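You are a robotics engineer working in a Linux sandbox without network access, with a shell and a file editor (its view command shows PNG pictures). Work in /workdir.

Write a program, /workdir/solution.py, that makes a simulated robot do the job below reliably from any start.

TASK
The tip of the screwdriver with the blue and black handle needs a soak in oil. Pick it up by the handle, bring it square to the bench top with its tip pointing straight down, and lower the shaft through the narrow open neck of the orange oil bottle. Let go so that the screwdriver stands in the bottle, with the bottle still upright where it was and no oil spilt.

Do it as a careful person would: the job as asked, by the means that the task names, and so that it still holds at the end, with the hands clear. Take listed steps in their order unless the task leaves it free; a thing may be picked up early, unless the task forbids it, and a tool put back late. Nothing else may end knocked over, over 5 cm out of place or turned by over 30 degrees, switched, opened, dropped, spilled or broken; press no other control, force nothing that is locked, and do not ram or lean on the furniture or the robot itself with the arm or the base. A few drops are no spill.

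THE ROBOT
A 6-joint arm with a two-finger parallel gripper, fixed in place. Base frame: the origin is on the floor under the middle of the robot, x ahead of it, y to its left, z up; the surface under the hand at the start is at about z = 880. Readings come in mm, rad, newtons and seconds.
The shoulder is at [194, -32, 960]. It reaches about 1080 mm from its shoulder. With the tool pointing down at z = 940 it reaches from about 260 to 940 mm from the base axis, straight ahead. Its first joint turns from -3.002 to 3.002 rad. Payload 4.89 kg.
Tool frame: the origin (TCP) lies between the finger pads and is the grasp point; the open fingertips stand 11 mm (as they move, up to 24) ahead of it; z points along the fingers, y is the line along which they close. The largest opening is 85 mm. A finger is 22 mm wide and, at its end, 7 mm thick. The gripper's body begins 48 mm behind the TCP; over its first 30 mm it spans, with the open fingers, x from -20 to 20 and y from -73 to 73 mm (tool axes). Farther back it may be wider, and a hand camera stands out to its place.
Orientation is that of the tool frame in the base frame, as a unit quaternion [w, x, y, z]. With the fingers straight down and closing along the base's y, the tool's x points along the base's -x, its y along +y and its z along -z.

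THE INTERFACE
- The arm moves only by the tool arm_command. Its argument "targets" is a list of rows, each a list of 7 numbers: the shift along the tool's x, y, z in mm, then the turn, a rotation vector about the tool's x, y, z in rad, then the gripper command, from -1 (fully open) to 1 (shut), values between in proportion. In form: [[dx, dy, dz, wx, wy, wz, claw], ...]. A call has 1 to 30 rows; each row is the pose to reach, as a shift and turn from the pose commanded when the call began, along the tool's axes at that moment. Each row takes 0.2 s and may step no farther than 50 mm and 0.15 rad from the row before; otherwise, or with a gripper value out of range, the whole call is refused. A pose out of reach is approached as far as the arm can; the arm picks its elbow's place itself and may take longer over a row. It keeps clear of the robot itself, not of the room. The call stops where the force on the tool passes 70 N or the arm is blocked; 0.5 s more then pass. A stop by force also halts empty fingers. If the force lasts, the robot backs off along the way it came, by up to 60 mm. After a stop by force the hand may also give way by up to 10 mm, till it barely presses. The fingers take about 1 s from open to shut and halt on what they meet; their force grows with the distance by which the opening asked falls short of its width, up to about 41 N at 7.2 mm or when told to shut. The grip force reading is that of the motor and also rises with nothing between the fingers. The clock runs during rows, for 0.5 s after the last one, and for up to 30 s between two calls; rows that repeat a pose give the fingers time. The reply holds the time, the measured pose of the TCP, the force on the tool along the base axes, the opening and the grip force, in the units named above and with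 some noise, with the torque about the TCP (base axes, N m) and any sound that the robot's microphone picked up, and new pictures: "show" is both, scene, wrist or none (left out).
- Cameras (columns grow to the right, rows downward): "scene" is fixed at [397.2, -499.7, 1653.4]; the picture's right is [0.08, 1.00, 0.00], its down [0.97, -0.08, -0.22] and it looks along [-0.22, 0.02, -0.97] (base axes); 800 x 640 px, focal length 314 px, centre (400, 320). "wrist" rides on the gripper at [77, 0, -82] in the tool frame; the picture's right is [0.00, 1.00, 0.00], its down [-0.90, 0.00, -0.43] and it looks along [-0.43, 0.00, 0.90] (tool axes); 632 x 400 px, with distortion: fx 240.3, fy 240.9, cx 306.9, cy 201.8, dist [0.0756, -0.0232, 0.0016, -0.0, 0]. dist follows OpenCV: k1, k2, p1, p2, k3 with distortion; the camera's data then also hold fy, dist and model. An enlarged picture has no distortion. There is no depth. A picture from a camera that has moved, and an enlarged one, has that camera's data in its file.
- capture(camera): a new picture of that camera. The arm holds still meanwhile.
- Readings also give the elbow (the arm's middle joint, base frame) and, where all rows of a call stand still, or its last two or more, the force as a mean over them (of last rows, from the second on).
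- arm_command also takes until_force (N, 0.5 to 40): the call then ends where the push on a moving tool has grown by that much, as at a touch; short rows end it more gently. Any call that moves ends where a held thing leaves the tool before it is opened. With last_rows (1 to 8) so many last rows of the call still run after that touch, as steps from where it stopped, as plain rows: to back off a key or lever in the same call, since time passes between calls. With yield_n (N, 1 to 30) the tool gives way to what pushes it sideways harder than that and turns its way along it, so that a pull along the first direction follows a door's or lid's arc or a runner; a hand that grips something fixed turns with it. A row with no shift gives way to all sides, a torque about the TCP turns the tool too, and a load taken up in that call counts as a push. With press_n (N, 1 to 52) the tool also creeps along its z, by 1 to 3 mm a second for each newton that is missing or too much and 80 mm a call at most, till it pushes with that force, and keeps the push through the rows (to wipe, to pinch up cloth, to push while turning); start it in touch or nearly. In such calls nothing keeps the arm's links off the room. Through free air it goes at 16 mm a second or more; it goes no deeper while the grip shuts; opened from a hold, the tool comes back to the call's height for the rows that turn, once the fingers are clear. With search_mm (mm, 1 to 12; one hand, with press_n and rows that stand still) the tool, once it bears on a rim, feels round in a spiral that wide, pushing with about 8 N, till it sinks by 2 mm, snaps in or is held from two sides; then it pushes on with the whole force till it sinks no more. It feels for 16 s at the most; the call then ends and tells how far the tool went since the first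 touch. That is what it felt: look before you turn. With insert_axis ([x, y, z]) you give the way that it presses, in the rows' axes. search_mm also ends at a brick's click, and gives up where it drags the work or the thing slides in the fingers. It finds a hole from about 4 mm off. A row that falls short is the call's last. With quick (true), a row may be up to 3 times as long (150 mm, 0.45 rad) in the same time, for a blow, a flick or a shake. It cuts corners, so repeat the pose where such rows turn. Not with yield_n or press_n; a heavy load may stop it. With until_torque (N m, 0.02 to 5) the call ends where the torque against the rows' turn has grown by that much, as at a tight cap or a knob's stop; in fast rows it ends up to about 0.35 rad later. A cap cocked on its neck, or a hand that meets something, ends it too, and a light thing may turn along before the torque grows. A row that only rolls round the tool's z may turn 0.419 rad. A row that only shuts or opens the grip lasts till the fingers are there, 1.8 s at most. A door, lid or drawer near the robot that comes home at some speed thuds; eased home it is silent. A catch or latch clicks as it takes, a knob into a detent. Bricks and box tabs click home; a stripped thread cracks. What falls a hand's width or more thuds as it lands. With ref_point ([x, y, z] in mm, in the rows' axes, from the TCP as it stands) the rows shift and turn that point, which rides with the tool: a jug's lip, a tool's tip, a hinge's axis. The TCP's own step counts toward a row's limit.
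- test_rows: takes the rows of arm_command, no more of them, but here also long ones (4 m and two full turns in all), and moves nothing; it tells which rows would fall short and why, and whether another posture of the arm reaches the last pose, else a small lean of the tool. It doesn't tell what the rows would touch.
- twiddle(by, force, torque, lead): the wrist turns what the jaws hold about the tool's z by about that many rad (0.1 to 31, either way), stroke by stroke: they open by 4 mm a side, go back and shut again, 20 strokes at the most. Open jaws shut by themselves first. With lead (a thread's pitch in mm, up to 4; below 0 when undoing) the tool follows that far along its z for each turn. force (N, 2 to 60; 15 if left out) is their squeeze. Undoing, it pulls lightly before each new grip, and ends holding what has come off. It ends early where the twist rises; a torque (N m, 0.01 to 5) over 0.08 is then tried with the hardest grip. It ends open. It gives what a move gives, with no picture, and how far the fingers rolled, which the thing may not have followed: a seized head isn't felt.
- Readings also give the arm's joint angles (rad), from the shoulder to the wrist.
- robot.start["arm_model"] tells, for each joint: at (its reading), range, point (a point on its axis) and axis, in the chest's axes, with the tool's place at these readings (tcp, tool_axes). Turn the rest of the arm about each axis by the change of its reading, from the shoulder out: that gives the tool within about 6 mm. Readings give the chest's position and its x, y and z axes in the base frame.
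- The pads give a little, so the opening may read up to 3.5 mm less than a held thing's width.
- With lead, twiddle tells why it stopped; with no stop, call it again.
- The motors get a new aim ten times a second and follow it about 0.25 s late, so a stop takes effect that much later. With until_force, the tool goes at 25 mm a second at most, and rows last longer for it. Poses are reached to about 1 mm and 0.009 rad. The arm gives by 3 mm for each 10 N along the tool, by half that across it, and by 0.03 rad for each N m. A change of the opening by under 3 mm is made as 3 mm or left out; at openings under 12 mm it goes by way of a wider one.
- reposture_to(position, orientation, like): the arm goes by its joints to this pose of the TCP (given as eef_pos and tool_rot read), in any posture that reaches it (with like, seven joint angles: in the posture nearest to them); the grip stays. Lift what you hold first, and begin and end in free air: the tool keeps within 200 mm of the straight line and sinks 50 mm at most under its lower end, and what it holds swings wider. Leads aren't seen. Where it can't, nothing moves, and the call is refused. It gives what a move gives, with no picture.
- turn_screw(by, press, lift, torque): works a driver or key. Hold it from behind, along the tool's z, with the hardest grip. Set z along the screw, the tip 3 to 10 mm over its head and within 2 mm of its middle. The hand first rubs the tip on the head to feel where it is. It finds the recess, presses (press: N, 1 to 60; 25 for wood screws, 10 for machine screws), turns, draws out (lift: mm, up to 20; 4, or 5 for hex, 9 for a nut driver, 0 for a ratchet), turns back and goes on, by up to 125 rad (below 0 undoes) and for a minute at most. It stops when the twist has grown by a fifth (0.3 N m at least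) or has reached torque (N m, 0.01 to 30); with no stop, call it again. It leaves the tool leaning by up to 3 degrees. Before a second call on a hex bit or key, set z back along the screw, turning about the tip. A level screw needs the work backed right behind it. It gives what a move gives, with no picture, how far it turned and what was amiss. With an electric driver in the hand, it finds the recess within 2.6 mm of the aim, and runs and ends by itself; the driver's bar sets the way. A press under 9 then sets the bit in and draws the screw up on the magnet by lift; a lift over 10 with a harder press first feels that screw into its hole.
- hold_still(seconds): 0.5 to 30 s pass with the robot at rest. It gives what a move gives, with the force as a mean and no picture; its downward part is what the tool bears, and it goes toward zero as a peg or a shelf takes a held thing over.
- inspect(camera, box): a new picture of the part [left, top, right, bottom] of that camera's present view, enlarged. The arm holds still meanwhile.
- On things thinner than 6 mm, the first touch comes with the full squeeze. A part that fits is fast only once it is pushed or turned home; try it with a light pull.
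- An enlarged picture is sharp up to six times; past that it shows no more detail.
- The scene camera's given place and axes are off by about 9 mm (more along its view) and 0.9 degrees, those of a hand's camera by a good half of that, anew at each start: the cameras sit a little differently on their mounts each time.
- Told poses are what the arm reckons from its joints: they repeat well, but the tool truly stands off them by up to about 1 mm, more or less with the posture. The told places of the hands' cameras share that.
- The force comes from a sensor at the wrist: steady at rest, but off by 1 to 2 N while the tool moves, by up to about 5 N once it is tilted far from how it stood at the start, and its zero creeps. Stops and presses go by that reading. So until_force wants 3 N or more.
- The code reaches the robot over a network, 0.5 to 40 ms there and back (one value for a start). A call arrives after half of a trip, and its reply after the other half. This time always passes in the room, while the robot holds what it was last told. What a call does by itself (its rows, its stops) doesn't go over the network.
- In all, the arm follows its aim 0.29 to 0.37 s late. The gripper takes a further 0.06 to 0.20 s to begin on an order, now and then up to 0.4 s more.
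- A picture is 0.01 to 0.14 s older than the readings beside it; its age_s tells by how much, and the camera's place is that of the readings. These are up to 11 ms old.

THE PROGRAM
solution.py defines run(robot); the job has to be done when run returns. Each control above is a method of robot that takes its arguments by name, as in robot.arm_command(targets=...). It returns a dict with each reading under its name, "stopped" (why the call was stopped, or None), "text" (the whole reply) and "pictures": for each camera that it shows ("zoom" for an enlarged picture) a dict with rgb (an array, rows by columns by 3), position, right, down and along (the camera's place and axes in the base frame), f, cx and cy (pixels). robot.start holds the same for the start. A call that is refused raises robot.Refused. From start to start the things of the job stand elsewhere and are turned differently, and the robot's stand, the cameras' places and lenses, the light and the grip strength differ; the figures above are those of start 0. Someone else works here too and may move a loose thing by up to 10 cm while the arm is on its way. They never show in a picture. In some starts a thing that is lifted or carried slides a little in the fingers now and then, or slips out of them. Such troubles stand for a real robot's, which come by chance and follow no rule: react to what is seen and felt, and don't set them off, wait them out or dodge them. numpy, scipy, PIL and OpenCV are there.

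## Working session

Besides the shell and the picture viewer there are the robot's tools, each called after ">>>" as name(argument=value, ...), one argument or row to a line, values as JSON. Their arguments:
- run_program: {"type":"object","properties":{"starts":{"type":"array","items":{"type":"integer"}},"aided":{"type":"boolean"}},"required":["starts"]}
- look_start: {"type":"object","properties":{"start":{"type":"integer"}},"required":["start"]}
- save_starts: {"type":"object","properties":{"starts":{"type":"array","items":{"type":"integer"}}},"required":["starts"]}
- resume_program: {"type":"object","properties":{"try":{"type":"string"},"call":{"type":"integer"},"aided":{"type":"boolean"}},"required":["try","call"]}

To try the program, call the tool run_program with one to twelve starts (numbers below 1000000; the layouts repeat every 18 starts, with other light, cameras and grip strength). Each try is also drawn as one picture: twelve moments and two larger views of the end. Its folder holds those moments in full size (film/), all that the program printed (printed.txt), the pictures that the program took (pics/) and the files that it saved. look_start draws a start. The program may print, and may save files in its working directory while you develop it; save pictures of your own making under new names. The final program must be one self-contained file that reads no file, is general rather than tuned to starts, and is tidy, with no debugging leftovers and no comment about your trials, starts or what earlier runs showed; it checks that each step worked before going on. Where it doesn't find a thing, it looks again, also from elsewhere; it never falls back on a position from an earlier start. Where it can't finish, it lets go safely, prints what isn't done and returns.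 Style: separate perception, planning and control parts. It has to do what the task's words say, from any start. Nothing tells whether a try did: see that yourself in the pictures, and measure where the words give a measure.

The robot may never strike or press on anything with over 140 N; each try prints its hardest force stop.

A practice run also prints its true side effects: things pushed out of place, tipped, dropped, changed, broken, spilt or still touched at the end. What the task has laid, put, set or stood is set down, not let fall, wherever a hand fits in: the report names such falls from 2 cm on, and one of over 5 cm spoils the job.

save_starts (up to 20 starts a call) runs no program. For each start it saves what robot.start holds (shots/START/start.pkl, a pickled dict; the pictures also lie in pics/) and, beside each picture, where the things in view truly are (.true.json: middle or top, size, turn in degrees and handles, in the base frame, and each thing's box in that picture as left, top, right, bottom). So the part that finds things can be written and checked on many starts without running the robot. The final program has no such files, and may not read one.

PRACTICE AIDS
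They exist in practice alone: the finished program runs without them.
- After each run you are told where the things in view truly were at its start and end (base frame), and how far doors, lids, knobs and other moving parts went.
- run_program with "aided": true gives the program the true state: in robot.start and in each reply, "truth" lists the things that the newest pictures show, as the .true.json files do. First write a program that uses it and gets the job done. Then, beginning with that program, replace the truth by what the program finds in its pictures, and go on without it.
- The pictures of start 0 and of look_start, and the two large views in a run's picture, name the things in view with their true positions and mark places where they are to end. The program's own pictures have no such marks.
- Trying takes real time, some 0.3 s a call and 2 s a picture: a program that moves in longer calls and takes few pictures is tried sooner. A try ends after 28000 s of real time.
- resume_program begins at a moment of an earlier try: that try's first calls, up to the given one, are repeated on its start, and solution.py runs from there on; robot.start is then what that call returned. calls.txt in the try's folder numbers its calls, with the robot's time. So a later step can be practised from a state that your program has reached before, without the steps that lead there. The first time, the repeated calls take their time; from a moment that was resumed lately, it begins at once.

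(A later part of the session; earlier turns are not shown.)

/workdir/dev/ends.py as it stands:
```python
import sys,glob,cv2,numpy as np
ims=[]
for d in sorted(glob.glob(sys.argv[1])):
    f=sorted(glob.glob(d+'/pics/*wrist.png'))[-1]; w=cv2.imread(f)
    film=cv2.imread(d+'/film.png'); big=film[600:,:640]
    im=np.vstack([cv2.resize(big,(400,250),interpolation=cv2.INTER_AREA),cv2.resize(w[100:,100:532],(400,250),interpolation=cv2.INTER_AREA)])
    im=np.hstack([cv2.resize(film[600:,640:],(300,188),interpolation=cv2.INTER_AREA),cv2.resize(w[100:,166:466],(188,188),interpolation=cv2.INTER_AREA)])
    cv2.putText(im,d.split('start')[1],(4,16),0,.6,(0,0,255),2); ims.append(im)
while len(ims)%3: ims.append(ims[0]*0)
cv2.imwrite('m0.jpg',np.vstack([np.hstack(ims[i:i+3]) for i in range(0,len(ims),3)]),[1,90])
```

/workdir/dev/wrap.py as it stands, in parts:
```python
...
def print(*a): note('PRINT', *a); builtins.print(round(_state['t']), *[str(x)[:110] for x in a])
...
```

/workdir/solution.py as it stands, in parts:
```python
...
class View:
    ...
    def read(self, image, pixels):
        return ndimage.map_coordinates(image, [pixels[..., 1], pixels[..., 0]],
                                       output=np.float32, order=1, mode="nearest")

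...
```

>>> run_program(
  starts=[567901,4014,4015,4016,4017,4018,4019,4020,4021,4022,4023,4024],
  aided=false,
)

```text
start 567901: the program ran to its end; ended at 100 s after 85 calls; force stops 0; side effects: none; picture: runs/030_start567901/film.png
truly, at the start (base frame, mm): cross screwdriver middle [61.0, -574.0, 895.0], turned 137.0 degrees; oil bottle middle [427.0, -253.0, 927.0], turned 151.0 degrees; 6 mm hex key middle [606.0, -150.0, 883.0], turned 125.0 degrees; nozzle cap middle [651.0, -268.0, 899.0], turned -45.0 degrees; 5 mm hex key middle [653.0, -111.0, 883.0], turned 125.0 degrees; 4 mm hex key middle [701.0, -73.0, 882.0], turned 125.0 degrees
truly, at the end (base frame, mm): cross screwdriver middle [419.0, -250.0, 986.0], turned -82.0 degrees; oil bottle middle [427.0, -253.0, 927.0], turned 151.0 degrees; nozzle cap middle [651.0, -268.0, 899.0], turned -45.0 degrees; spares bin middle [592.0, -521.0, 942.0], turned -135.0 degrees; 6 mm hex key middle [606.0, -150.0, 883.0], turned 125.0 degrees
The screwdriver stands in the bottle.

start 4014: the program ran to its end; ended at 52 s after 46 calls; force stops 0; side effects: none; picture: runs/030_start4014/film.png
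truly, at the start (base frame, mm): cross screwdriver middle [328.0, -517.0, 895.0], turned 119.0 degrees; oil bottle middle [507.0, -299.0, 927.0], turned 129.0 degrees; safety goggles middle [224.0, -691.0, 917.0], turned -135.0 degrees; insulating tape middle [106.0, -813.0, 889.0], turned -45.0 degrees
truly, at the end (base frame, mm): cross screwdriver middle [498.0, -297.0, 986.0], turned -82.0 degrees; oil bottle middle [507.0, -299.0, 927.0], turned 129.0 degrees; spares bin middle [592.0, -521.0, 942.0], turned -135.0 degrees; nozzle cap middle [651.0, -268.0, 899.0], turned -45.0 degrees; 6 mm hex key middle [600.0, -145.0, 883.0], turned 125.0 degrees; tape measure middle [479.0, -690.0, 913.0], turned -125.0 degrees; oil can middle [804.0, -365.0, 973.0], turned -105.0 degrees; 5 mm hex key middle [647.0, -105.0, 883.0], turned 125.0 degrees
The screwdriver stands in the bottle.

start 4015: the program ran to its end; ended at 174 s after 158 calls; force stops 0; side effects: none; picture: runs/030_start4015/film.png
truly, at the start (base frame, mm): cross screwdriver middle [61.0, -574.0, 895.0], turned 137.0 degrees; oil bottle middle [427.0, -253.0, 927.0], turned 151.0 degrees; vice jaw middle [779.0, 310.0, 950.0], slid to -0.0 (shut 0.0, open 80.0); vice screw bar middle [726.0, 363.0, 926.0], turned to -0.0 degrees (shut 0.0, open 200.0); 4 mm hex key middle [701.0, -73.0, 882.0], turned 125.0 degrees; 5 mm hex key middle [653.0, -111.0, 883.0], turned 125.0 degrees
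truly, at the end (base frame, mm): cross screwdriver middle [416.0, -254.0, 986.0], turned 65.0 degrees; oil bottle middle [427.0, -253.0, 927.0], turned 150.0 degrees; nozzle cap middle [651.0, -269.0, 899.0], turned -45.0 degrees; spares bin middle [592.0, -521.0, 942.0], turned -135.0 degrees; 6 mm hex key middle [606.0, -150.0, 883.0], turned 125.0 degrees
truly, parts that move: vice jaw slides from 0 (shut) to 80 (open) mm: -0 at the start, -0 to -0 on the way, -0 at the end; vice screw bar turns from 0 (shut) to 200 (open) degrees: -0 at the start, -0 to -0 on the way, -0 at the end
Starting over: the screwdriver slipped out of the fingers.
Starting over: the screwdriver slipped out of the fingers.
The screwdriver stands in the bottle.

start 4016: the program ran to its end; ended at 96 s after 85 calls; force stops 0; side effects: none; picture: runs/030_start4016/film.png
truly, at the start (base frame, mm): cross screwdriver middle [373.0, -224.0, 895.0], turned 132.0 degrees; oil bottle middle [588.0, 69.0, 927.0], turned -72.0 degrees
truly, at the end (base frame, mm): cross screwdriver middle [584.0, 56.0, 984.0], turned 87.0 degrees; oil bottle middle [587.0, 68.0, 927.0], turned -72.0 degrees; 6 mm hex key middle [701.0, -3.0, 883.0], turned 125.0 degrees; 5 mm hex key middle [748.0, 36.0, 883.0], turned 125.0 degrees; nozzle cap middle [651.0, -269.0, 899.0], turned -45.0 degrees; bench grinder switch middle [920.0, -29.0, 908.0], turned to -7.0 degrees (shut -7.0, open 7.0); bench grinder wheels middle [974.0, -83.0, 1005.0], turned to 0.0 degrees (shut 0.0, open 180.0); vice jaw middle [779.0, 310.0, 950.0], slid to -0.0 (shut 0.0, open 80.0)
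truly, parts that move: bench grinder wheels turns from 0 (shut) to 180 (open) degrees: 0 at the start, 0 to 0 on the way, 0 at the end; vice jaw slides from 0 (shut) to 80 (open) mm: -0 at the start, -0 to -0 on the way, -0 at the end; vice screw bar turns from 0 (shut) to 200 (open) degrees: -0 at the start, -0 to -0 on the way, -0 at the end; bench grinder switch turns from -7 (shut) to 7 (open) degrees: -7 at the start, -7 to -7 on the way, -7 at the end
The screwdriver stands in the bottle.

start 4017: the program ran to its end; ended at 52 s after 46 calls; force stops 0; side effects: none; picture: runs/030_start4017/film.png
truly, at the start (base frame, mm): cross screwdriver middle [404.0, -162.0, 895.0], turned 100.0 degrees; oil bottle middle [519.0, -310.0, 927.0], turned 134.0 degrees
truly, at the end (base frame, mm): cross screwdriver middle [526.0, -301.0, 986.0], turned -174.0 degrees; oil bottle middle [519.0, -310.0, 927.0], turned 134.0 degrees; nozzle cap middle [651.0, -268.0, 899.0], turned -45.0 degrees; 6 mm hex key middle [682.0, -21.0, 883.0], turned 125.0 degrees; spares bin middle [592.0, -521.0, 942.0], turned -135.0 degrees; oil can middle [804.0, -365.0, 973.0], turned -105.0 degrees; 5 mm hex key middle [729.0, 18.0, 883.0], turned 125.0 degrees
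The screwdriver stands in the bottle.

start 4018: the program ran to its end; ended at 51 s after 46 calls; force stops 0; side effects: none; picture: runs/030_start4018/film.png
truly, at the start (base frame, mm): cross screwdriver middle [447.0, -352.0, 895.0], turned -176.0 degrees; oil bottle middle [483.0, -97.0, 927.0], turned -62.0 degrees; nozzle cap middle [615.0, -304.0, 899.0], turned -45.0 degrees; spares bin middle [557.0, -556.0, 942.0], turned -135.0 degrees; oil can middle [769.0, -400.0, 973.0], turned -105.0 degrees
truly, at the end (base frame, mm): cross screwdriver middle [474.0, -98.0, 986.0], turned -54.0 degrees; oil bottle middle [483.0, -97.0, 927.0], turned -62.0 degrees; nozzle cap middle [615.0, -304.0, 899.0], turned -45.0 degrees; 6 mm hex key middle [654.0, -50.0, 883.0], turned 125.0 degrees; 5 mm hex key middle [701.0, -11.0, 883.0], turned 125.0 degrees
truly, parts that move: bench grinder wheels turns from 0 (shut) to 180 (open) degrees: 0 at the start, 0 to 0 on the way, 0 at the end; bench grinder switch turns from -7 (shut) to 7 (open) degrees: -7 at the start, -7 to -7 on the way, -7 at the end
The screwdriver stands in the bottle.

start 4019: the program ran to its end; ended at 63 s after 52 calls; force stops 0; side effects: none; picture: runs/030_start4019/film.png
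truly, at the start (base frame, mm): cross screwdriver middle [101.0, -507.0, 895.0], turned 39.0 degrees; oil bottle middle [590.0, -329.0, 927.0], turned -98.0 degrees; 6 mm hex key middle [554.0, -150.0, 883.0], turned 125.0 degrees; 5 mm hex key middle [601.0, -111.0, 883.0], turned 125.0 degrees
truly, at the end (base frame, mm): cross screwdriver middle [596.0, -318.0, 985.0], turned -171.0 degrees; oil bottle middle [590.0, -329.0, 927.0], turned -98.0 degrees; nozzle cap middle [651.0, -269.0, 899.0], turned -45.0 degrees; 6 mm hex key middle [554.0, -150.0, 883.0], turned 125.0 degrees; 5 mm hex key middle [601.0, -111.0, 883.0], turned 125.0 degrees; 4 mm hex key middle [649.0, -73.0, 882.0], turned 125.0 degrees; oil can middle [804.0, -365.0, 973.0], turned -105.0 degrees; spares bin middle [592.0, -521.0, 942.0], turned -135.0 degrees; bench grinder plug middle [925.0, -402.0, 1080.0], turned -135.0 degrees
truly, parts that move: bench grinder wheels turns from 0 (shut) to 180 (open) degrees: 0 at the start, 0 to 0 on the way, 0 at the end
The screwdriver stands in the bottle.

start 4020: the program ran to its end; ended at 50 s after 46 calls; force stops 0; side effects: none; picture: runs/030_start4020/film.png
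truly, at the start (base frame, mm): cross screwdriver middle [398.0, -235.0, 895.0], turned -146.0 degrees; oil bottle middle [718.0, -118.0, 927.0], turned -36.0 degrees
truly, at the end (base frame, mm): cross screwdriver middle [711.0, -111.0, 986.0], turned -109.0 degrees; oil bottle middle [718.0, -118.0, 927.0], turned -36.0 degrees; nozzle cap middle [615.0, -233.0, 899.0], turned -45.0 degrees; 6 mm hex key middle [682.0, 49.0, 883.0], turned 125.0 degrees; oil can middle [769.0, -330.0, 973.0], turned -105.0 degrees; bench grinder wheels middle [938.0, -47.0, 1005.0], turned to 0.0 degrees (shut 0.0, open 180.0); bench grinder plug middle [890.0, -366.0, 1080.0], turned -135.0 degrees; 5 mm hex key middle [729.0, 88.0, 883.0], turned 125.0 degrees; bench grinder switch middle [885.0, 6.0, 908.0], turned to -7.0 degrees (shut -7.0, open 7.0); 4 mm hex key middle [777.0, 127.0, 882.0], turned 125.0 degrees; bench grinder cord middle [909.0, -287.0, 919.0]; spares bin middle [557.0, -486.0, 942.0], turned -135.0 degrees
truly, parts that move: bench grinder wheels turns from 0 (shut) to 180 (open) degrees: 0 at the start, 0 to 0 on the way, 0 at the end; bench grinder switch turns from -7 (shut) to 7 (open) degrees: -7 at the start, -7 to -7 on the way, -7 at the end
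The screwdriver stands in the bottle.

start 4021: the program ran to its end; ended at 53 s after 46 calls; force stops 0; side effects: none; picture: runs/030_start4021/film.png
truly, at the start (base frame, mm): cross screwdriver middle [371.0, -433.0, 895.0], turned -1.0 degrees; oil bottle middle [330.0, -245.0, 927.0], turned 121.0 degrees; safety goggles middle [224.0, -691.0, 917.0], turned -135.0 degrees
truly, at the end (base frame, mm): cross screwdriver middle [335.0, -254.0, 986.0], turned 65.0 degrees; oil bottle middle [330.0, -245.0, 927.0], turned 121.0 degrees; nozzle cap middle [651.0, -268.0, 899.0], turned -45.0 degrees; 6 mm hex key middle [605.0, -99.0, 883.0], turned 125.0 degrees; spares bin middle [592.0, -521.0, 942.0], turned -135.0 degrees; 5 mm hex key middle [652.0, -59.0, 883.0], turned 125.0 degrees
The screwdriver stands in the bottle.

start 4022: the program ran to its end; ended at 61 s after 50 calls; force stops 0; side effects: none; picture: runs/030_start4022/film.png
truly, at the start (base frame, mm): cross screwdriver middle [304.0, -385.0, 895.0], turned 26.0 degrees; oil bottle middle [734.0, -156.0, 927.0], turned 134.0 degrees; safety goggles middle [224.0, -691.0, 917.0], turned -135.0 degrees
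truly, at the end (base frame, mm): cross screwdriver middle [728.0, -148.0, 986.0], turned -111.0 degrees; oil bottle middle [734.0, -156.0, 927.0], turned 134.0 degrees; nozzle cap middle [651.0, -269.0, 899.0], turned -45.0 degrees; 6 mm hex key middle [685.0, -19.0, 883.0], turned 125.0 degrees; 5 mm hex key middle [732.0, 20.0, 883.0], turned 125.0 degrees; oil can middle [804.0, -365.0, 973.0], turned -105.0 degrees; bench grinder wheels middle [974.0, -83.0, 1005.0], turned to 0.0 degrees (shut 0.0, open 180.0); bench grinder plug middle [925.0, -402.0, 1080.0], turned -135.0 degrees; 4 mm hex key middle [780.0, 59.0, 882.0], turned 125.0 degrees; bench grinder switch middle [920.0, -29.0, 908.0], turned to -7.0 degrees (shut -7.0, open 7.0); bench grinder cord middle [944.0, -323.0, 919.0]; spares bin middle [592.0, -521.0, 942.0], turned -135.0 degrees
truly, parts that move: bench grinder wheels turns from 0 (shut) to 180 (open) degrees: 0 at the start, 0 to 0 on the way, 0 at the end; bench grinder switch turns from -7 (shut) to 7 (open) degrees: -7 at the start, -7 to -7 on the way, -7 at the end
The screwdriver stands in the bottle.

start 4023: the program ran to its end; ended at 105 s after 89 calls; force stops 0; side effects: none; picture: runs/030_start4023/film.png
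truly, at the start (base frame, mm): cross screwdriver middle [172.0, -500.0, 895.0], turned 84.0 degrees; oil bottle middle [500.0, -228.0, 927.0], turned -12.0 degrees; nozzle cap middle [651.0, -339.0, 899.0], turned -45.0 degrees
truly, at the end (base frame, mm): cross screwdriver middle [506.0, -221.0, 986.0], turned 177.0 degrees; oil bottle middle [500.0, -228.0, 927.0], turned -12.0 degrees; 6 mm hex key middle [702.0, -72.0, 883.0], turned 125.0 degrees; nozzle cap middle [651.0, -339.0, 899.0], turned -45.0 degrees; 5 mm hex key middle [749.0, -33.0, 883.0], turned 125.0 degrees
The screwdriver stands in the bottle.

start 4024: the program ran to its end; ended at 60 s after 47 calls; force stops 0; side effects: none; picture: runs/030_start4024/film.png
truly, at the start (base frame, mm): cross screwdriver middle [318.0, -426.0, 895.0], turned 76.0 degrees; oil bottle middle [634.0, -141.0, 927.0], turned -117.0 degrees
truly, at the end (base frame, mm): cross screwdriver middle [637.0, -132.0, 986.0], turned -175.0 degrees; oil bottle middle [634.0, -141.0, 927.0], turned -117.0 degrees; 6 mm hex key middle [716.0, -59.0, 883.0], turned 125.0 degrees; 5 mm hex key middle [763.0, -20.0, 883.0], turned 125.0 degrees; 4 mm hex key middle [810.0, 18.0, 882.0], turned 125.0 degrees; nozzle cap middle [651.0, -339.0, 899.0], turned -45.0 degrees; vice jaw middle [779.0, 239.0, 950.0], slid to -0.0 (shut 0.0, open 80.0); bench grinder switch middle [920.0, -100.0, 908.0], turned to -7.0 degrees (shut -7.0, open 7.0); bench grinder wheels middle [974.0, -153.0, 1005.0], turned to 0.0 degrees (shut 0.0, open 180.0)
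truly, parts that move: bench grinder wheels turns from 0 (shut) to 180 (open) degrees: 0 at the start, 0 to 0 on the way, 0 at the end; bench grinder switch turns from -7 (shut) to 7 (open) degrees: -7 at the start, -7 to -7 on the way, -7 at the end; vice jaw slides from 0 (shut) to 80 (open) mm: -0 at the start, -0 to -0 on the way, -0 at the end; vice screw bar turns from 0 (shut) to 200 (open) degrees: -0 at the start, -0 to -0 on the way, -0 at the end
The screwdriver stands in the bottle.
```

View /workdir/runs/030_start4016/film.png

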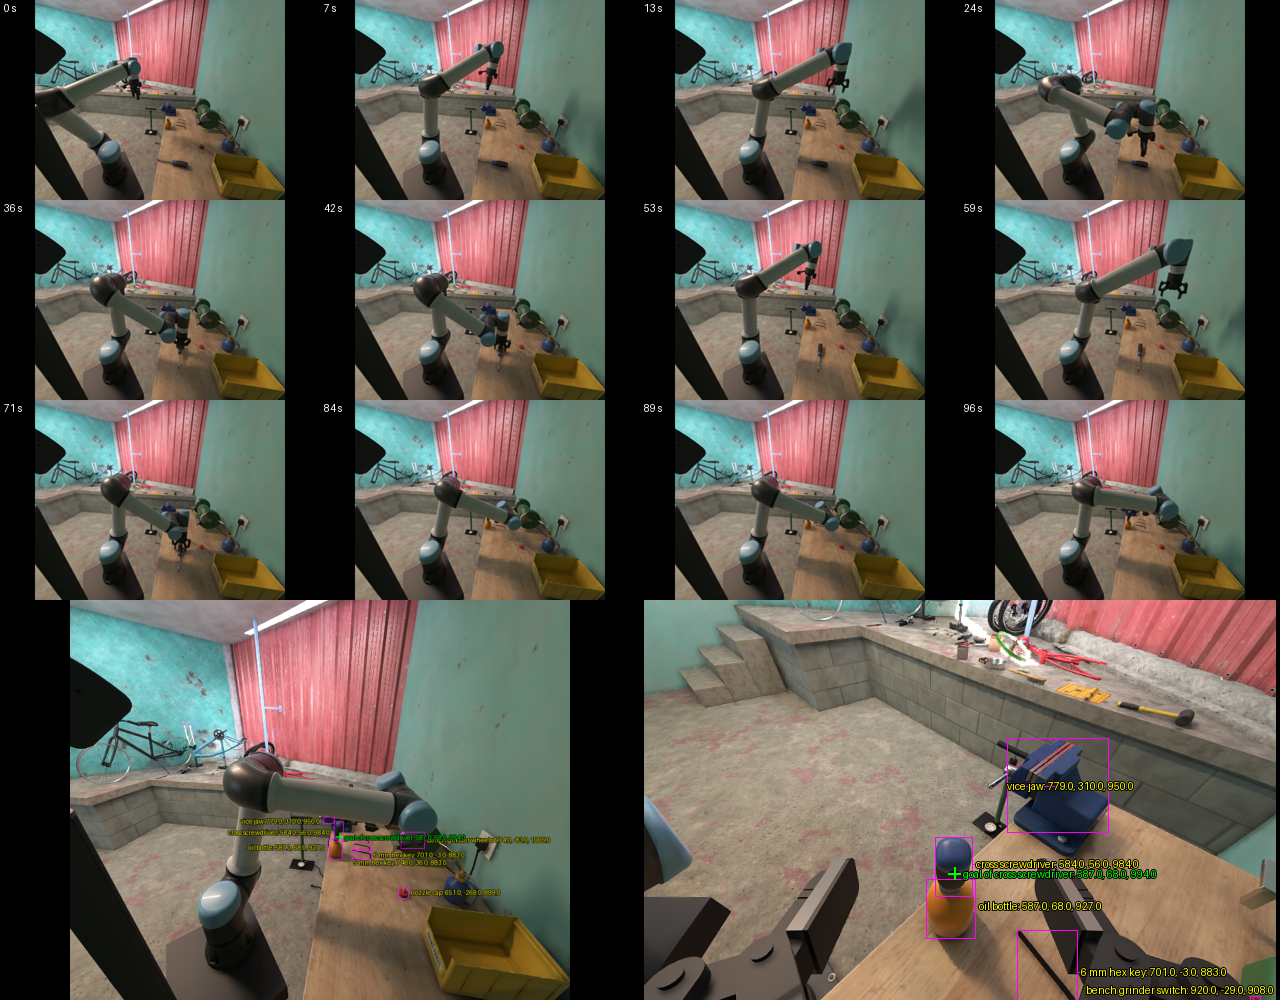

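>>> run_program(
  starts=[4025,4026,4027,4028,4029,4030,4031,600013,700016,800028,900016,999991],
  aided=false,
)

```text
start 4025: the program ran to its end; ended at 91 s after 85 calls; force stops 0; side effects: none; picture: runs/031_start4025/film.png
truly, at the start (base frame, mm): cross screwdriver middle [159.0, -377.0, 895.0], turned -123.0 degrees; oil bottle middle [442.0, -307.0, 927.0], turned -21.0 degrees; safety goggles middle [189.0, -726.0, 917.0], turned -135.0 degrees
truly, at the end (base frame, mm): cross screwdriver middle [433.0, -305.0, 986.0], turned -69.0 degrees; oil bottle middle [442.0, -307.0, 927.0], turned -21.0 degrees; spares bin middle [557.0, -556.0, 942.0], turned -135.0 degrees; nozzle cap middle [615.0, -304.0, 899.0], turned -45.0 degrees; tape measure middle [443.0, -726.0, 913.0], turned -125.0 degrees
The screwdriver stands in the bottle.

start 4026: the program ran to its end; ended at 106 s after 89 calls; force stops 0; side effects: none; picture: runs/031_start4026/film.png
truly, at the start (base frame, mm): cross screwdriver middle [49.0, -564.0, 895.0], turned 109.0 degrees; oil bottle middle [368.0, -249.0, 927.0], turned -106.0 degrees; nozzle cap middle [615.0, -304.0, 899.0], turned -45.0 degrees; 6 mm hex key middle [580.0, -195.0, 883.0], turned 125.0 degrees; 5 mm hex key middle [627.0, -156.0, 883.0], turned 125.0 degrees; spares bin middle [557.0, -556.0, 942.0], turned -135.0 degrees; oil can middle [769.0, -400.0, 973.0], turned -105.0 degrees; 4 mm hex key middle [675.0, -117.0, 882.0], turned 125.0 degrees
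truly, at the end (base frame, mm): cross screwdriver middle [361.0, -246.0, 986.0], turned -82.0 degrees; oil bottle middle [368.0, -249.0, 927.0], turned -106.0 degrees; nozzle cap middle [615.0, -304.0, 899.0], turned -45.0 degrees; 6 mm hex key middle [580.0, -195.0, 883.0], turned 125.0 degrees; spares bin middle [557.0, -556.0, 942.0], turned -135.0 degrees
The screwdriver stands in the bottle.

start 4027: the program ran to its end; ended at 53 s after 46 calls; force stops 0; side effects: none; picture: runs/031_start4027/film.png
truly, at the start (base frame, mm): cross screwdriver middle [226.0, -435.0, 895.0], turned 145.0 degrees; oil bottle middle [412.0, -196.0, 927.0], turned 165.0 degrees; safety goggles middle [224.0, -761.0, 917.0], turned -135.0 degrees
truly, at the end (base frame, mm): cross screwdriver middle [402.0, -194.0, 986.0], turned -84.0 degrees; oil bottle middle [412.0, -196.0, 927.0], turned 165.0 degrees; nozzle cap middle [651.0, -339.0, 899.0], turned -45.0 degrees
The screwdriver stands in the bottle.

start 4028: the program ran to its end; ended at 53 s after 56 calls; force stops 0; side effects: none; picture: runs/031_start4028/film.png
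truly, at the start (base frame, mm): cross screwdriver middle [165.0, -483.0, 895.0], turned -22.0 degrees; oil bottle middle [315.0, -288.0, 927.0], turned 19.0 degrees; 6 mm hex key middle [501.0, -116.0, 883.0], turned 125.0 degrees; 5 mm hex key middle [548.0, -77.0, 883.0], turned 125.0 degrees; 4 mm hex key middle [596.0, -39.0, 882.0], turned 125.0 degrees; nozzle cap middle [615.0, -304.0, 899.0], turned -45.0 degrees
truly, at the end (base frame, mm): cross screwdriver middle [323.0, -295.0, 986.0], turned 81.0 degrees; oil bottle middle [315.0, -288.0, 927.0], turned 19.0 degrees; 6 mm hex key middle [501.0, -116.0, 883.0], turned 125.0 degrees; nozzle cap middle [615.0, -304.0, 899.0], turned -45.0 degrees; 5 mm hex key middle [548.0, -77.0, 883.0], turned 125.0 degrees; spares bin middle [557.0, -556.0, 942.0], turned -135.0 degrees; oil can middle [769.0, -400.0, 973.0], turned -105.0 degrees
The screwdriver stands in the bottle.

start 4029: the program ran to its end; ended at 100 s after 115 calls; force stops 0; side effects: none; picture: runs/031_start4029/film.png
truly, at the start (base frame, mm): cross screwdriver middle [195.0, -428.0, 895.0], turned -30.0 degrees; oil bottle middle [443.0, -273.0, 927.0], turned 118.0 degrees; nozzle cap middle [615.0, -304.0, 899.0], turned -45.0 degrees; 6 mm hex key middle [675.0, -29.0, 883.0], turned 125.0 degrees; 5 mm hex key middle [722.0, 11.0, 883.0], turned 125.0 degrees
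truly, at the end (base frame, mm): cross screwdriver middle [446.0, -283.0, 986.0], turned 26.0 degrees; oil bottle middle [443.0, -273.0, 927.0], turned 118.0 degrees; nozzle cap middle [615.0, -304.0, 899.0], turned -45.0 degrees; oil can middle [769.0, -400.0, 973.0], turned -105.0 degrees; spares bin middle [557.0, -556.0, 942.0], turned -135.0 degrees; bench grinder plug middle [890.0, -437.0, 1080.0], turned -135.0 degrees; bench grinder cord middle [909.0, -358.0, 919.0]; 5 mm hex key middle [722.0, 11.0, 883.0], turned 125.0 degrees
truly, parts that move: bench grinder wheels turns from 0 (shut) to 180 (open) degrees: 0 at the start, 0 to 0 on the way, 0 at the end
Starting over: the screwdriver slipped out of the fingers.
The screwdriver stands in the bottle.

start 4030: the program ran to its end; ended at 60 s after 49 calls; force stops 0; side effects: none; picture: runs/031_start4030/film.png
truly, at the start (base frame, mm): cross screwdriver middle [43.0, -629.0, 895.0], turned -81.0 degrees; oil bottle middle [481.0, -365.0, 927.0], turned 22.0 degrees
truly, at the end (base frame, mm): cross screwdriver middle [469.0, -368.0, 985.0], turned 19.0 degrees; oil bottle middle [481.0, -365.0, 927.0], turned 22.0 degrees; spares bin middle [627.0, -556.0, 942.0], turned -135.0 degrees; nozzle cap middle [686.0, -304.0, 899.0], turned -45.0 degrees; tape measure middle [514.0, -726.0, 913.0], turned -125.0 degrees; safety goggles middle [259.0, -726.0, 917.0], turned -135.0 degrees; 6 mm hex key middle [592.0, -183.0, 883.0], turned 125.0 degrees
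The screwdriver stands in the bottle.

start 4031: the program ran to its end; ended at 52 s after 46 calls; force stops 0; side effects: none; picture: runs/031_start4031/film.png
truly, at the start (base frame, mm): cross screwdriver middle [224.0, -448.0, 895.0], turned -95.0 degrees; oil bottle middle [492.0, -262.0, 927.0], turned 108.0 degrees; safety goggles middle [224.0, -691.0, 917.0], turned -135.0 degrees; insulating tape middle [106.0, -813.0, 889.0], turned -45.0 degrees
truly, at the end (base frame, mm): cross screwdriver middle [482.0, -261.0, 986.0], turned -67.0 degrees; oil bottle middle [492.0, -262.0, 927.0], turned 108.0 degrees; spares bin middle [592.0, -521.0, 942.0], turned -135.0 degrees; nozzle cap middle [651.0, -268.0, 899.0], turned -45.0 degrees; tape measure middle [479.0, -690.0, 913.0], turned -125.0 degrees; oil can middle [804.0, -365.0, 973.0], turned -105.0 degrees
The screwdriver stands in the bottle.

start 600013: the program ran to its end; ended at 110 s after 89 calls; force stops 0; side effects: none; picture: runs/031_start600013/film.png
truly, at the start (base frame, mm): cross screwdriver middle [61.0, -574.0, 895.0], turned 137.0 degrees; oil bottle middle [427.0, -253.0, 927.0], turned 151.0 degrees
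truly, at the end (base frame, mm): cross screwdriver middle [419.0, -250.0, 986.0], turned -72.0 degrees; oil bottle middle [427.0, -253.0, 927.0], turned 151.0 degrees; nozzle cap middle [651.0, -268.0, 899.0], turned -45.0 degrees; spares bin middle [592.0, -521.0, 942.0], turned -135.0 degrees; 6 mm hex key middle [606.0, -150.0, 883.0], turned 125.0 degrees
The screwdriver stands in the bottle.

start 700016: the program ran to its end; ended at 53 s after 49 calls; force stops 0; side effects: none; picture: runs/031_start700016/film.png
truly, at the start (base frame, mm): cross screwdriver middle [165.0, -483.0, 895.0], turned -22.0 degrees; oil bottle middle [315.0, -288.0, 927.0], turned 19.0 degrees; safety goggles middle [189.0, -726.0, 917.0], turned -135.0 degrees; insulating tape middle [71.0, -848.0, 889.0], turned -45.0 degrees; tape measure middle [443.0, -726.0, 913.0], turned -125.0 degrees
truly, at the end (base frame, mm): cross screwdriver middle [323.0, -295.0, 986.0], turned 76.0 degrees; oil bottle middle [315.0, -288.0, 927.0], turned 19.0 degrees; spares bin middle [557.0, -556.0, 942.0], turned -135.0 degrees
The screwdriver stands in the bottle.

start 800028: the program ran to its end; ended at 51 s after 46 calls; force stops 0; side effects: none; picture: runs/031_start800028/film.png
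truly, at the start (base frame, mm): cross screwdriver middle [328.0, -517.0, 895.0], turned 119.0 degrees; oil bottle middle [507.0, -299.0, 927.0], turned 129.0 degrees; safety goggles middle [224.0, -691.0, 917.0], turned -135.0 degrees
truly, at the end (base frame, mm): cross screwdriver middle [498.0, -296.0, 986.0], turned -89.0 degrees; oil bottle middle [507.0, -299.0, 927.0], turned 129.0 degrees; spares bin middle [592.0, -521.0, 942.0], turned -135.0 degrees; nozzle cap middle [651.0, -268.0, 899.0], turned -45.0 degrees; 6 mm hex key middle [600.0, -145.0, 883.0], turned 125.0 degrees; tape measure middle [479.0, -690.0, 913.0], turned -125.0 degrees; 5 mm hex key middle [647.0, -105.0, 883.0], turned 125.0 degrees; oil can middle [804.0, -365.0, 973.0], turned -105.0 degrees
truly, parts that move: right workbench drawer slides from 0 (shut) to 385 (open) mm: 0 at the start, 0 to 0 on the way, 0 at the end
The screwdriver stands in the bottle.

start 900016: the program ran to its end; ended at 56 s after 46 calls; force stops 0; side effects: none; picture: runs/031_start900016/film.png
truly, at the start (base frame, mm): cross screwdriver middle [43.0, -629.0, 895.0], turned -81.0 degrees; oil bottle middle [481.0, -365.0, 927.0], turned 22.0 degrees
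truly, at the end (base frame, mm): cross screwdriver middle [471.0, -364.0, 986.0], turned -59.0 degrees; oil bottle middle [481.0, -365.0, 927.0], turned 22.0 degrees; spares bin middle [627.0, -556.0, 942.0], turned -135.0 degrees; tape measure middle [514.0, -726.0, 913.0], turned -125.0 degrees; nozzle cap middle [686.0, -304.0, 899.0], turned -45.0 degrees; safety goggles middle [260.0, -726.0, 917.0], turned -135.0 degrees; 6 mm hex key middle [592.0, -183.0, 883.0], turned 125.0 degrees
The screwdriver stands in the bottle.

start 999991: the program ran to its end; ended at 109 s after 89 calls; force stops 0; side effects: none; picture: runs/031_start999991/film.png
truly, at the start (base frame, mm): cross screwdriver middle [61.0, -574.0, 895.0], turned 137.0 degrees; oil bottle middle [427.0, -253.0, 927.0], turned 151.0 degrees; 6 mm hex key middle [606.0, -150.0, 883.0], turned 125.0 degrees; 5 mm hex key middle [653.0, -111.0, 883.0], turned 125.0 degrees; nozzle cap middle [651.0, -268.0, 899.0], turned -45.0 degrees; 4 mm hex key middle [701.0, -73.0, 882.0], turned 125.0 degrees
truly, at the end (base frame, mm): cross screwdriver middle [420.0, -249.0, 986.0], turned -83.0 degrees; oil bottle middle [427.0, -253.0, 927.0], turned 151.0 degrees; nozzle cap middle [651.0, -268.0, 899.0], turned -45.0 degrees; spares bin middle [592.0, -521.0, 942.0], turned -135.0 degrees; 6 mm hex key middle [606.0, -150.0, 883.0], turned 125.0 degrees
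The screwdriver stands in the bottle.
```

```bash
cd /workdir && python3 dev/ends.py 'runs/03[01]_*'; awk '{printf "%s ", substr($4,1,4)}' runs/031_start4029/calls.txt | tr ' ' '\n' | uniq -c | awk '$1>3'; cmp solution.py runs/031_start999991/solution.py && cmp solution.py runs/030_start4014/solution.py && echo "tested file == solution.py"; grep -nE "open\(|pickle|truth|imwrite|start [0-9]|trial|debug|TODO" solution.py; grep -n "print(" solution.py; cat runs/03[01]_*/printed.txt | sort | uniq -c; python3 - <<'EOF'
import ast,re
s=open('solution.py').read(); t=ast.parse(s)
names=[n.name for n in ast.walk(t) if isinstance(n,(ast.FunctionDef,ast.ClassDef))]+[x.id for n in t.body if isinstance(n,ast.Assign) for g in n.targets for x in ast.walk(g) if isinstance(x,ast.Name)]
names+=[a.asname or a.name for n in t.body if isinstance(n,(ast.Import,ast.ImportFrom)) for a in n.names]
print('unused:',[n for n in names if len(re.findall(r'\b'+n+r'\b',s))<2 and not n.startswith('__')])
EOF
```

```text
     10 test
      9 test
      5 test
      7 test
      6 arm_
tested file == solution.py
1537:                print("The screwdriver stands in the bottle.")
1540:            print(f"Starting over: {setback}.")
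1547:    print(f"Not done: the screwdriver doesn't stand in the bottle; {reason}.")
      3 Starting over: the screwdriver slipped out of the fingers.
     24 The screwdriver stands in the bottle.
unused: ['run']
```

View /workdir/m0.jpg

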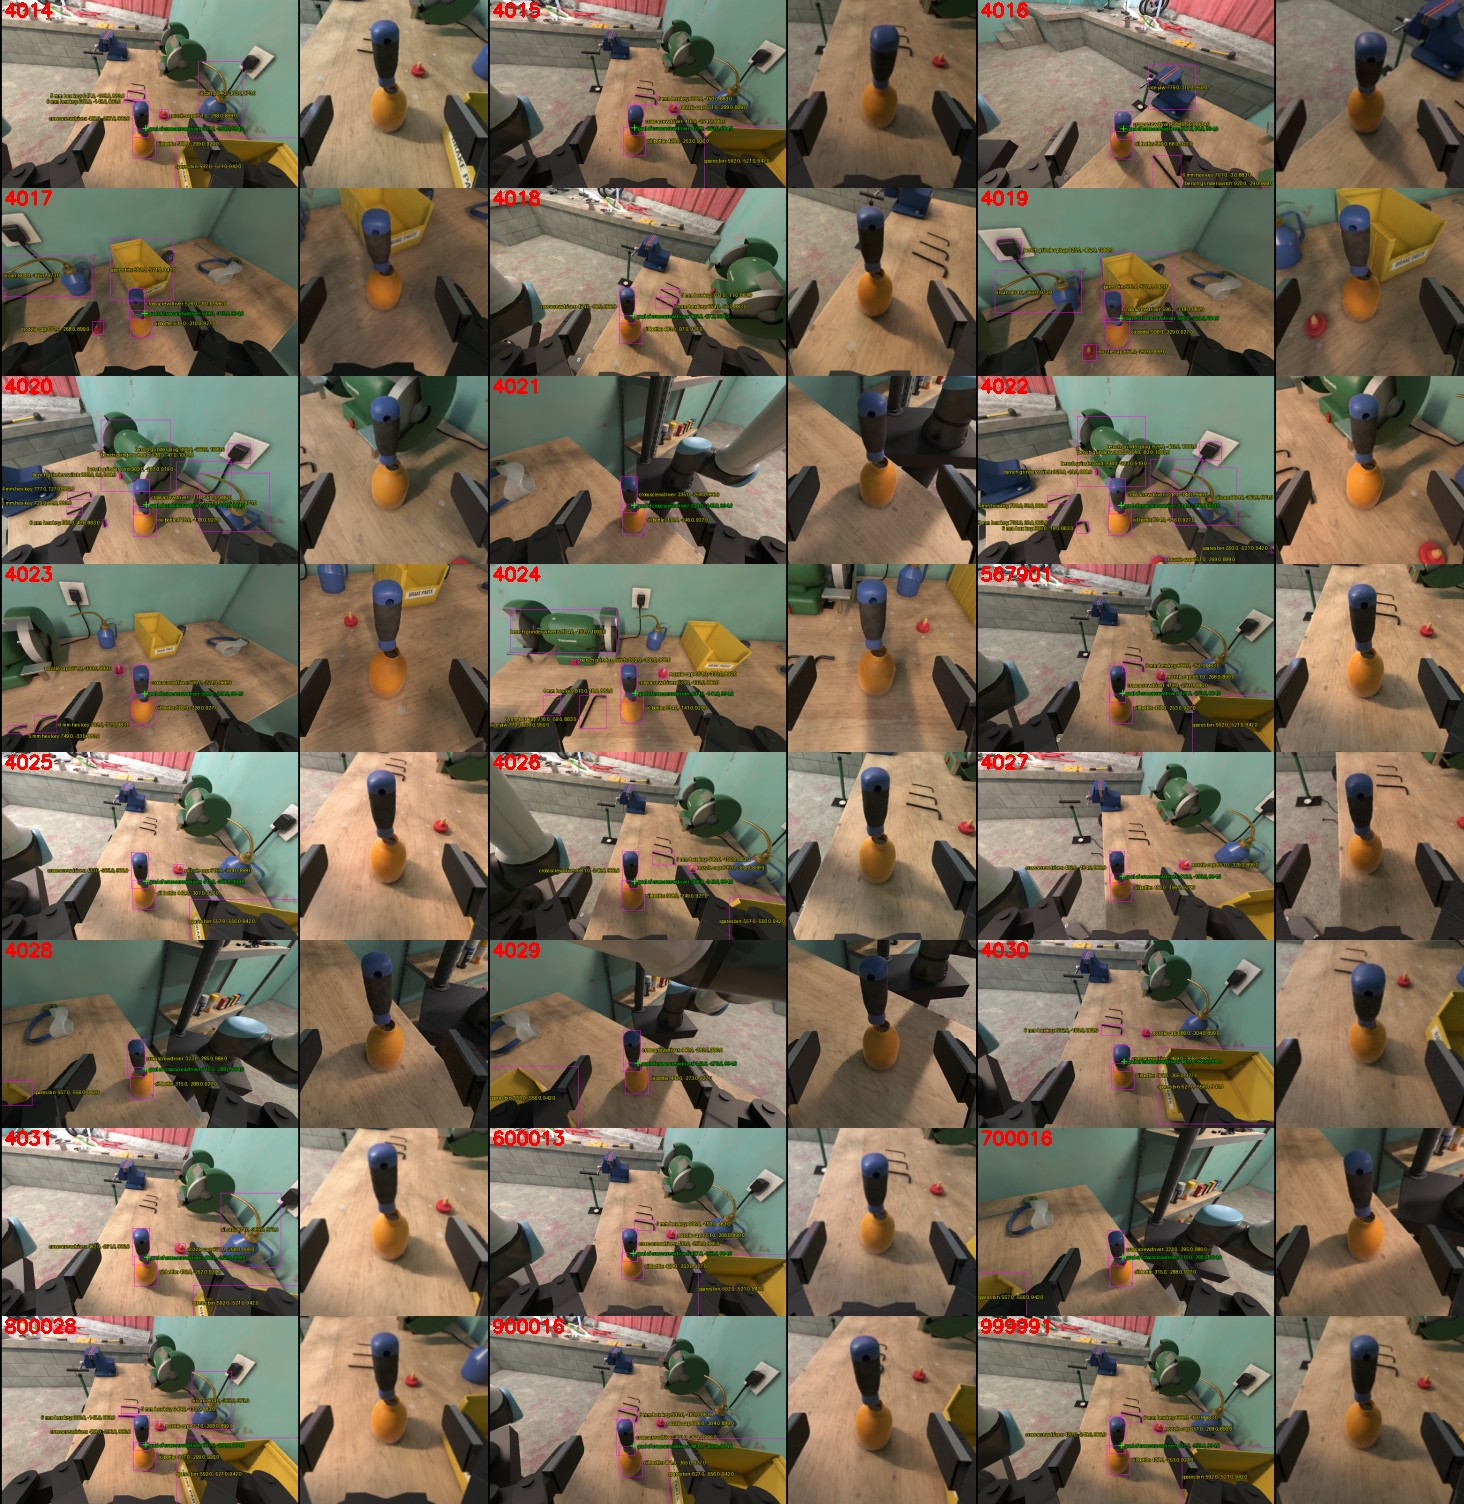

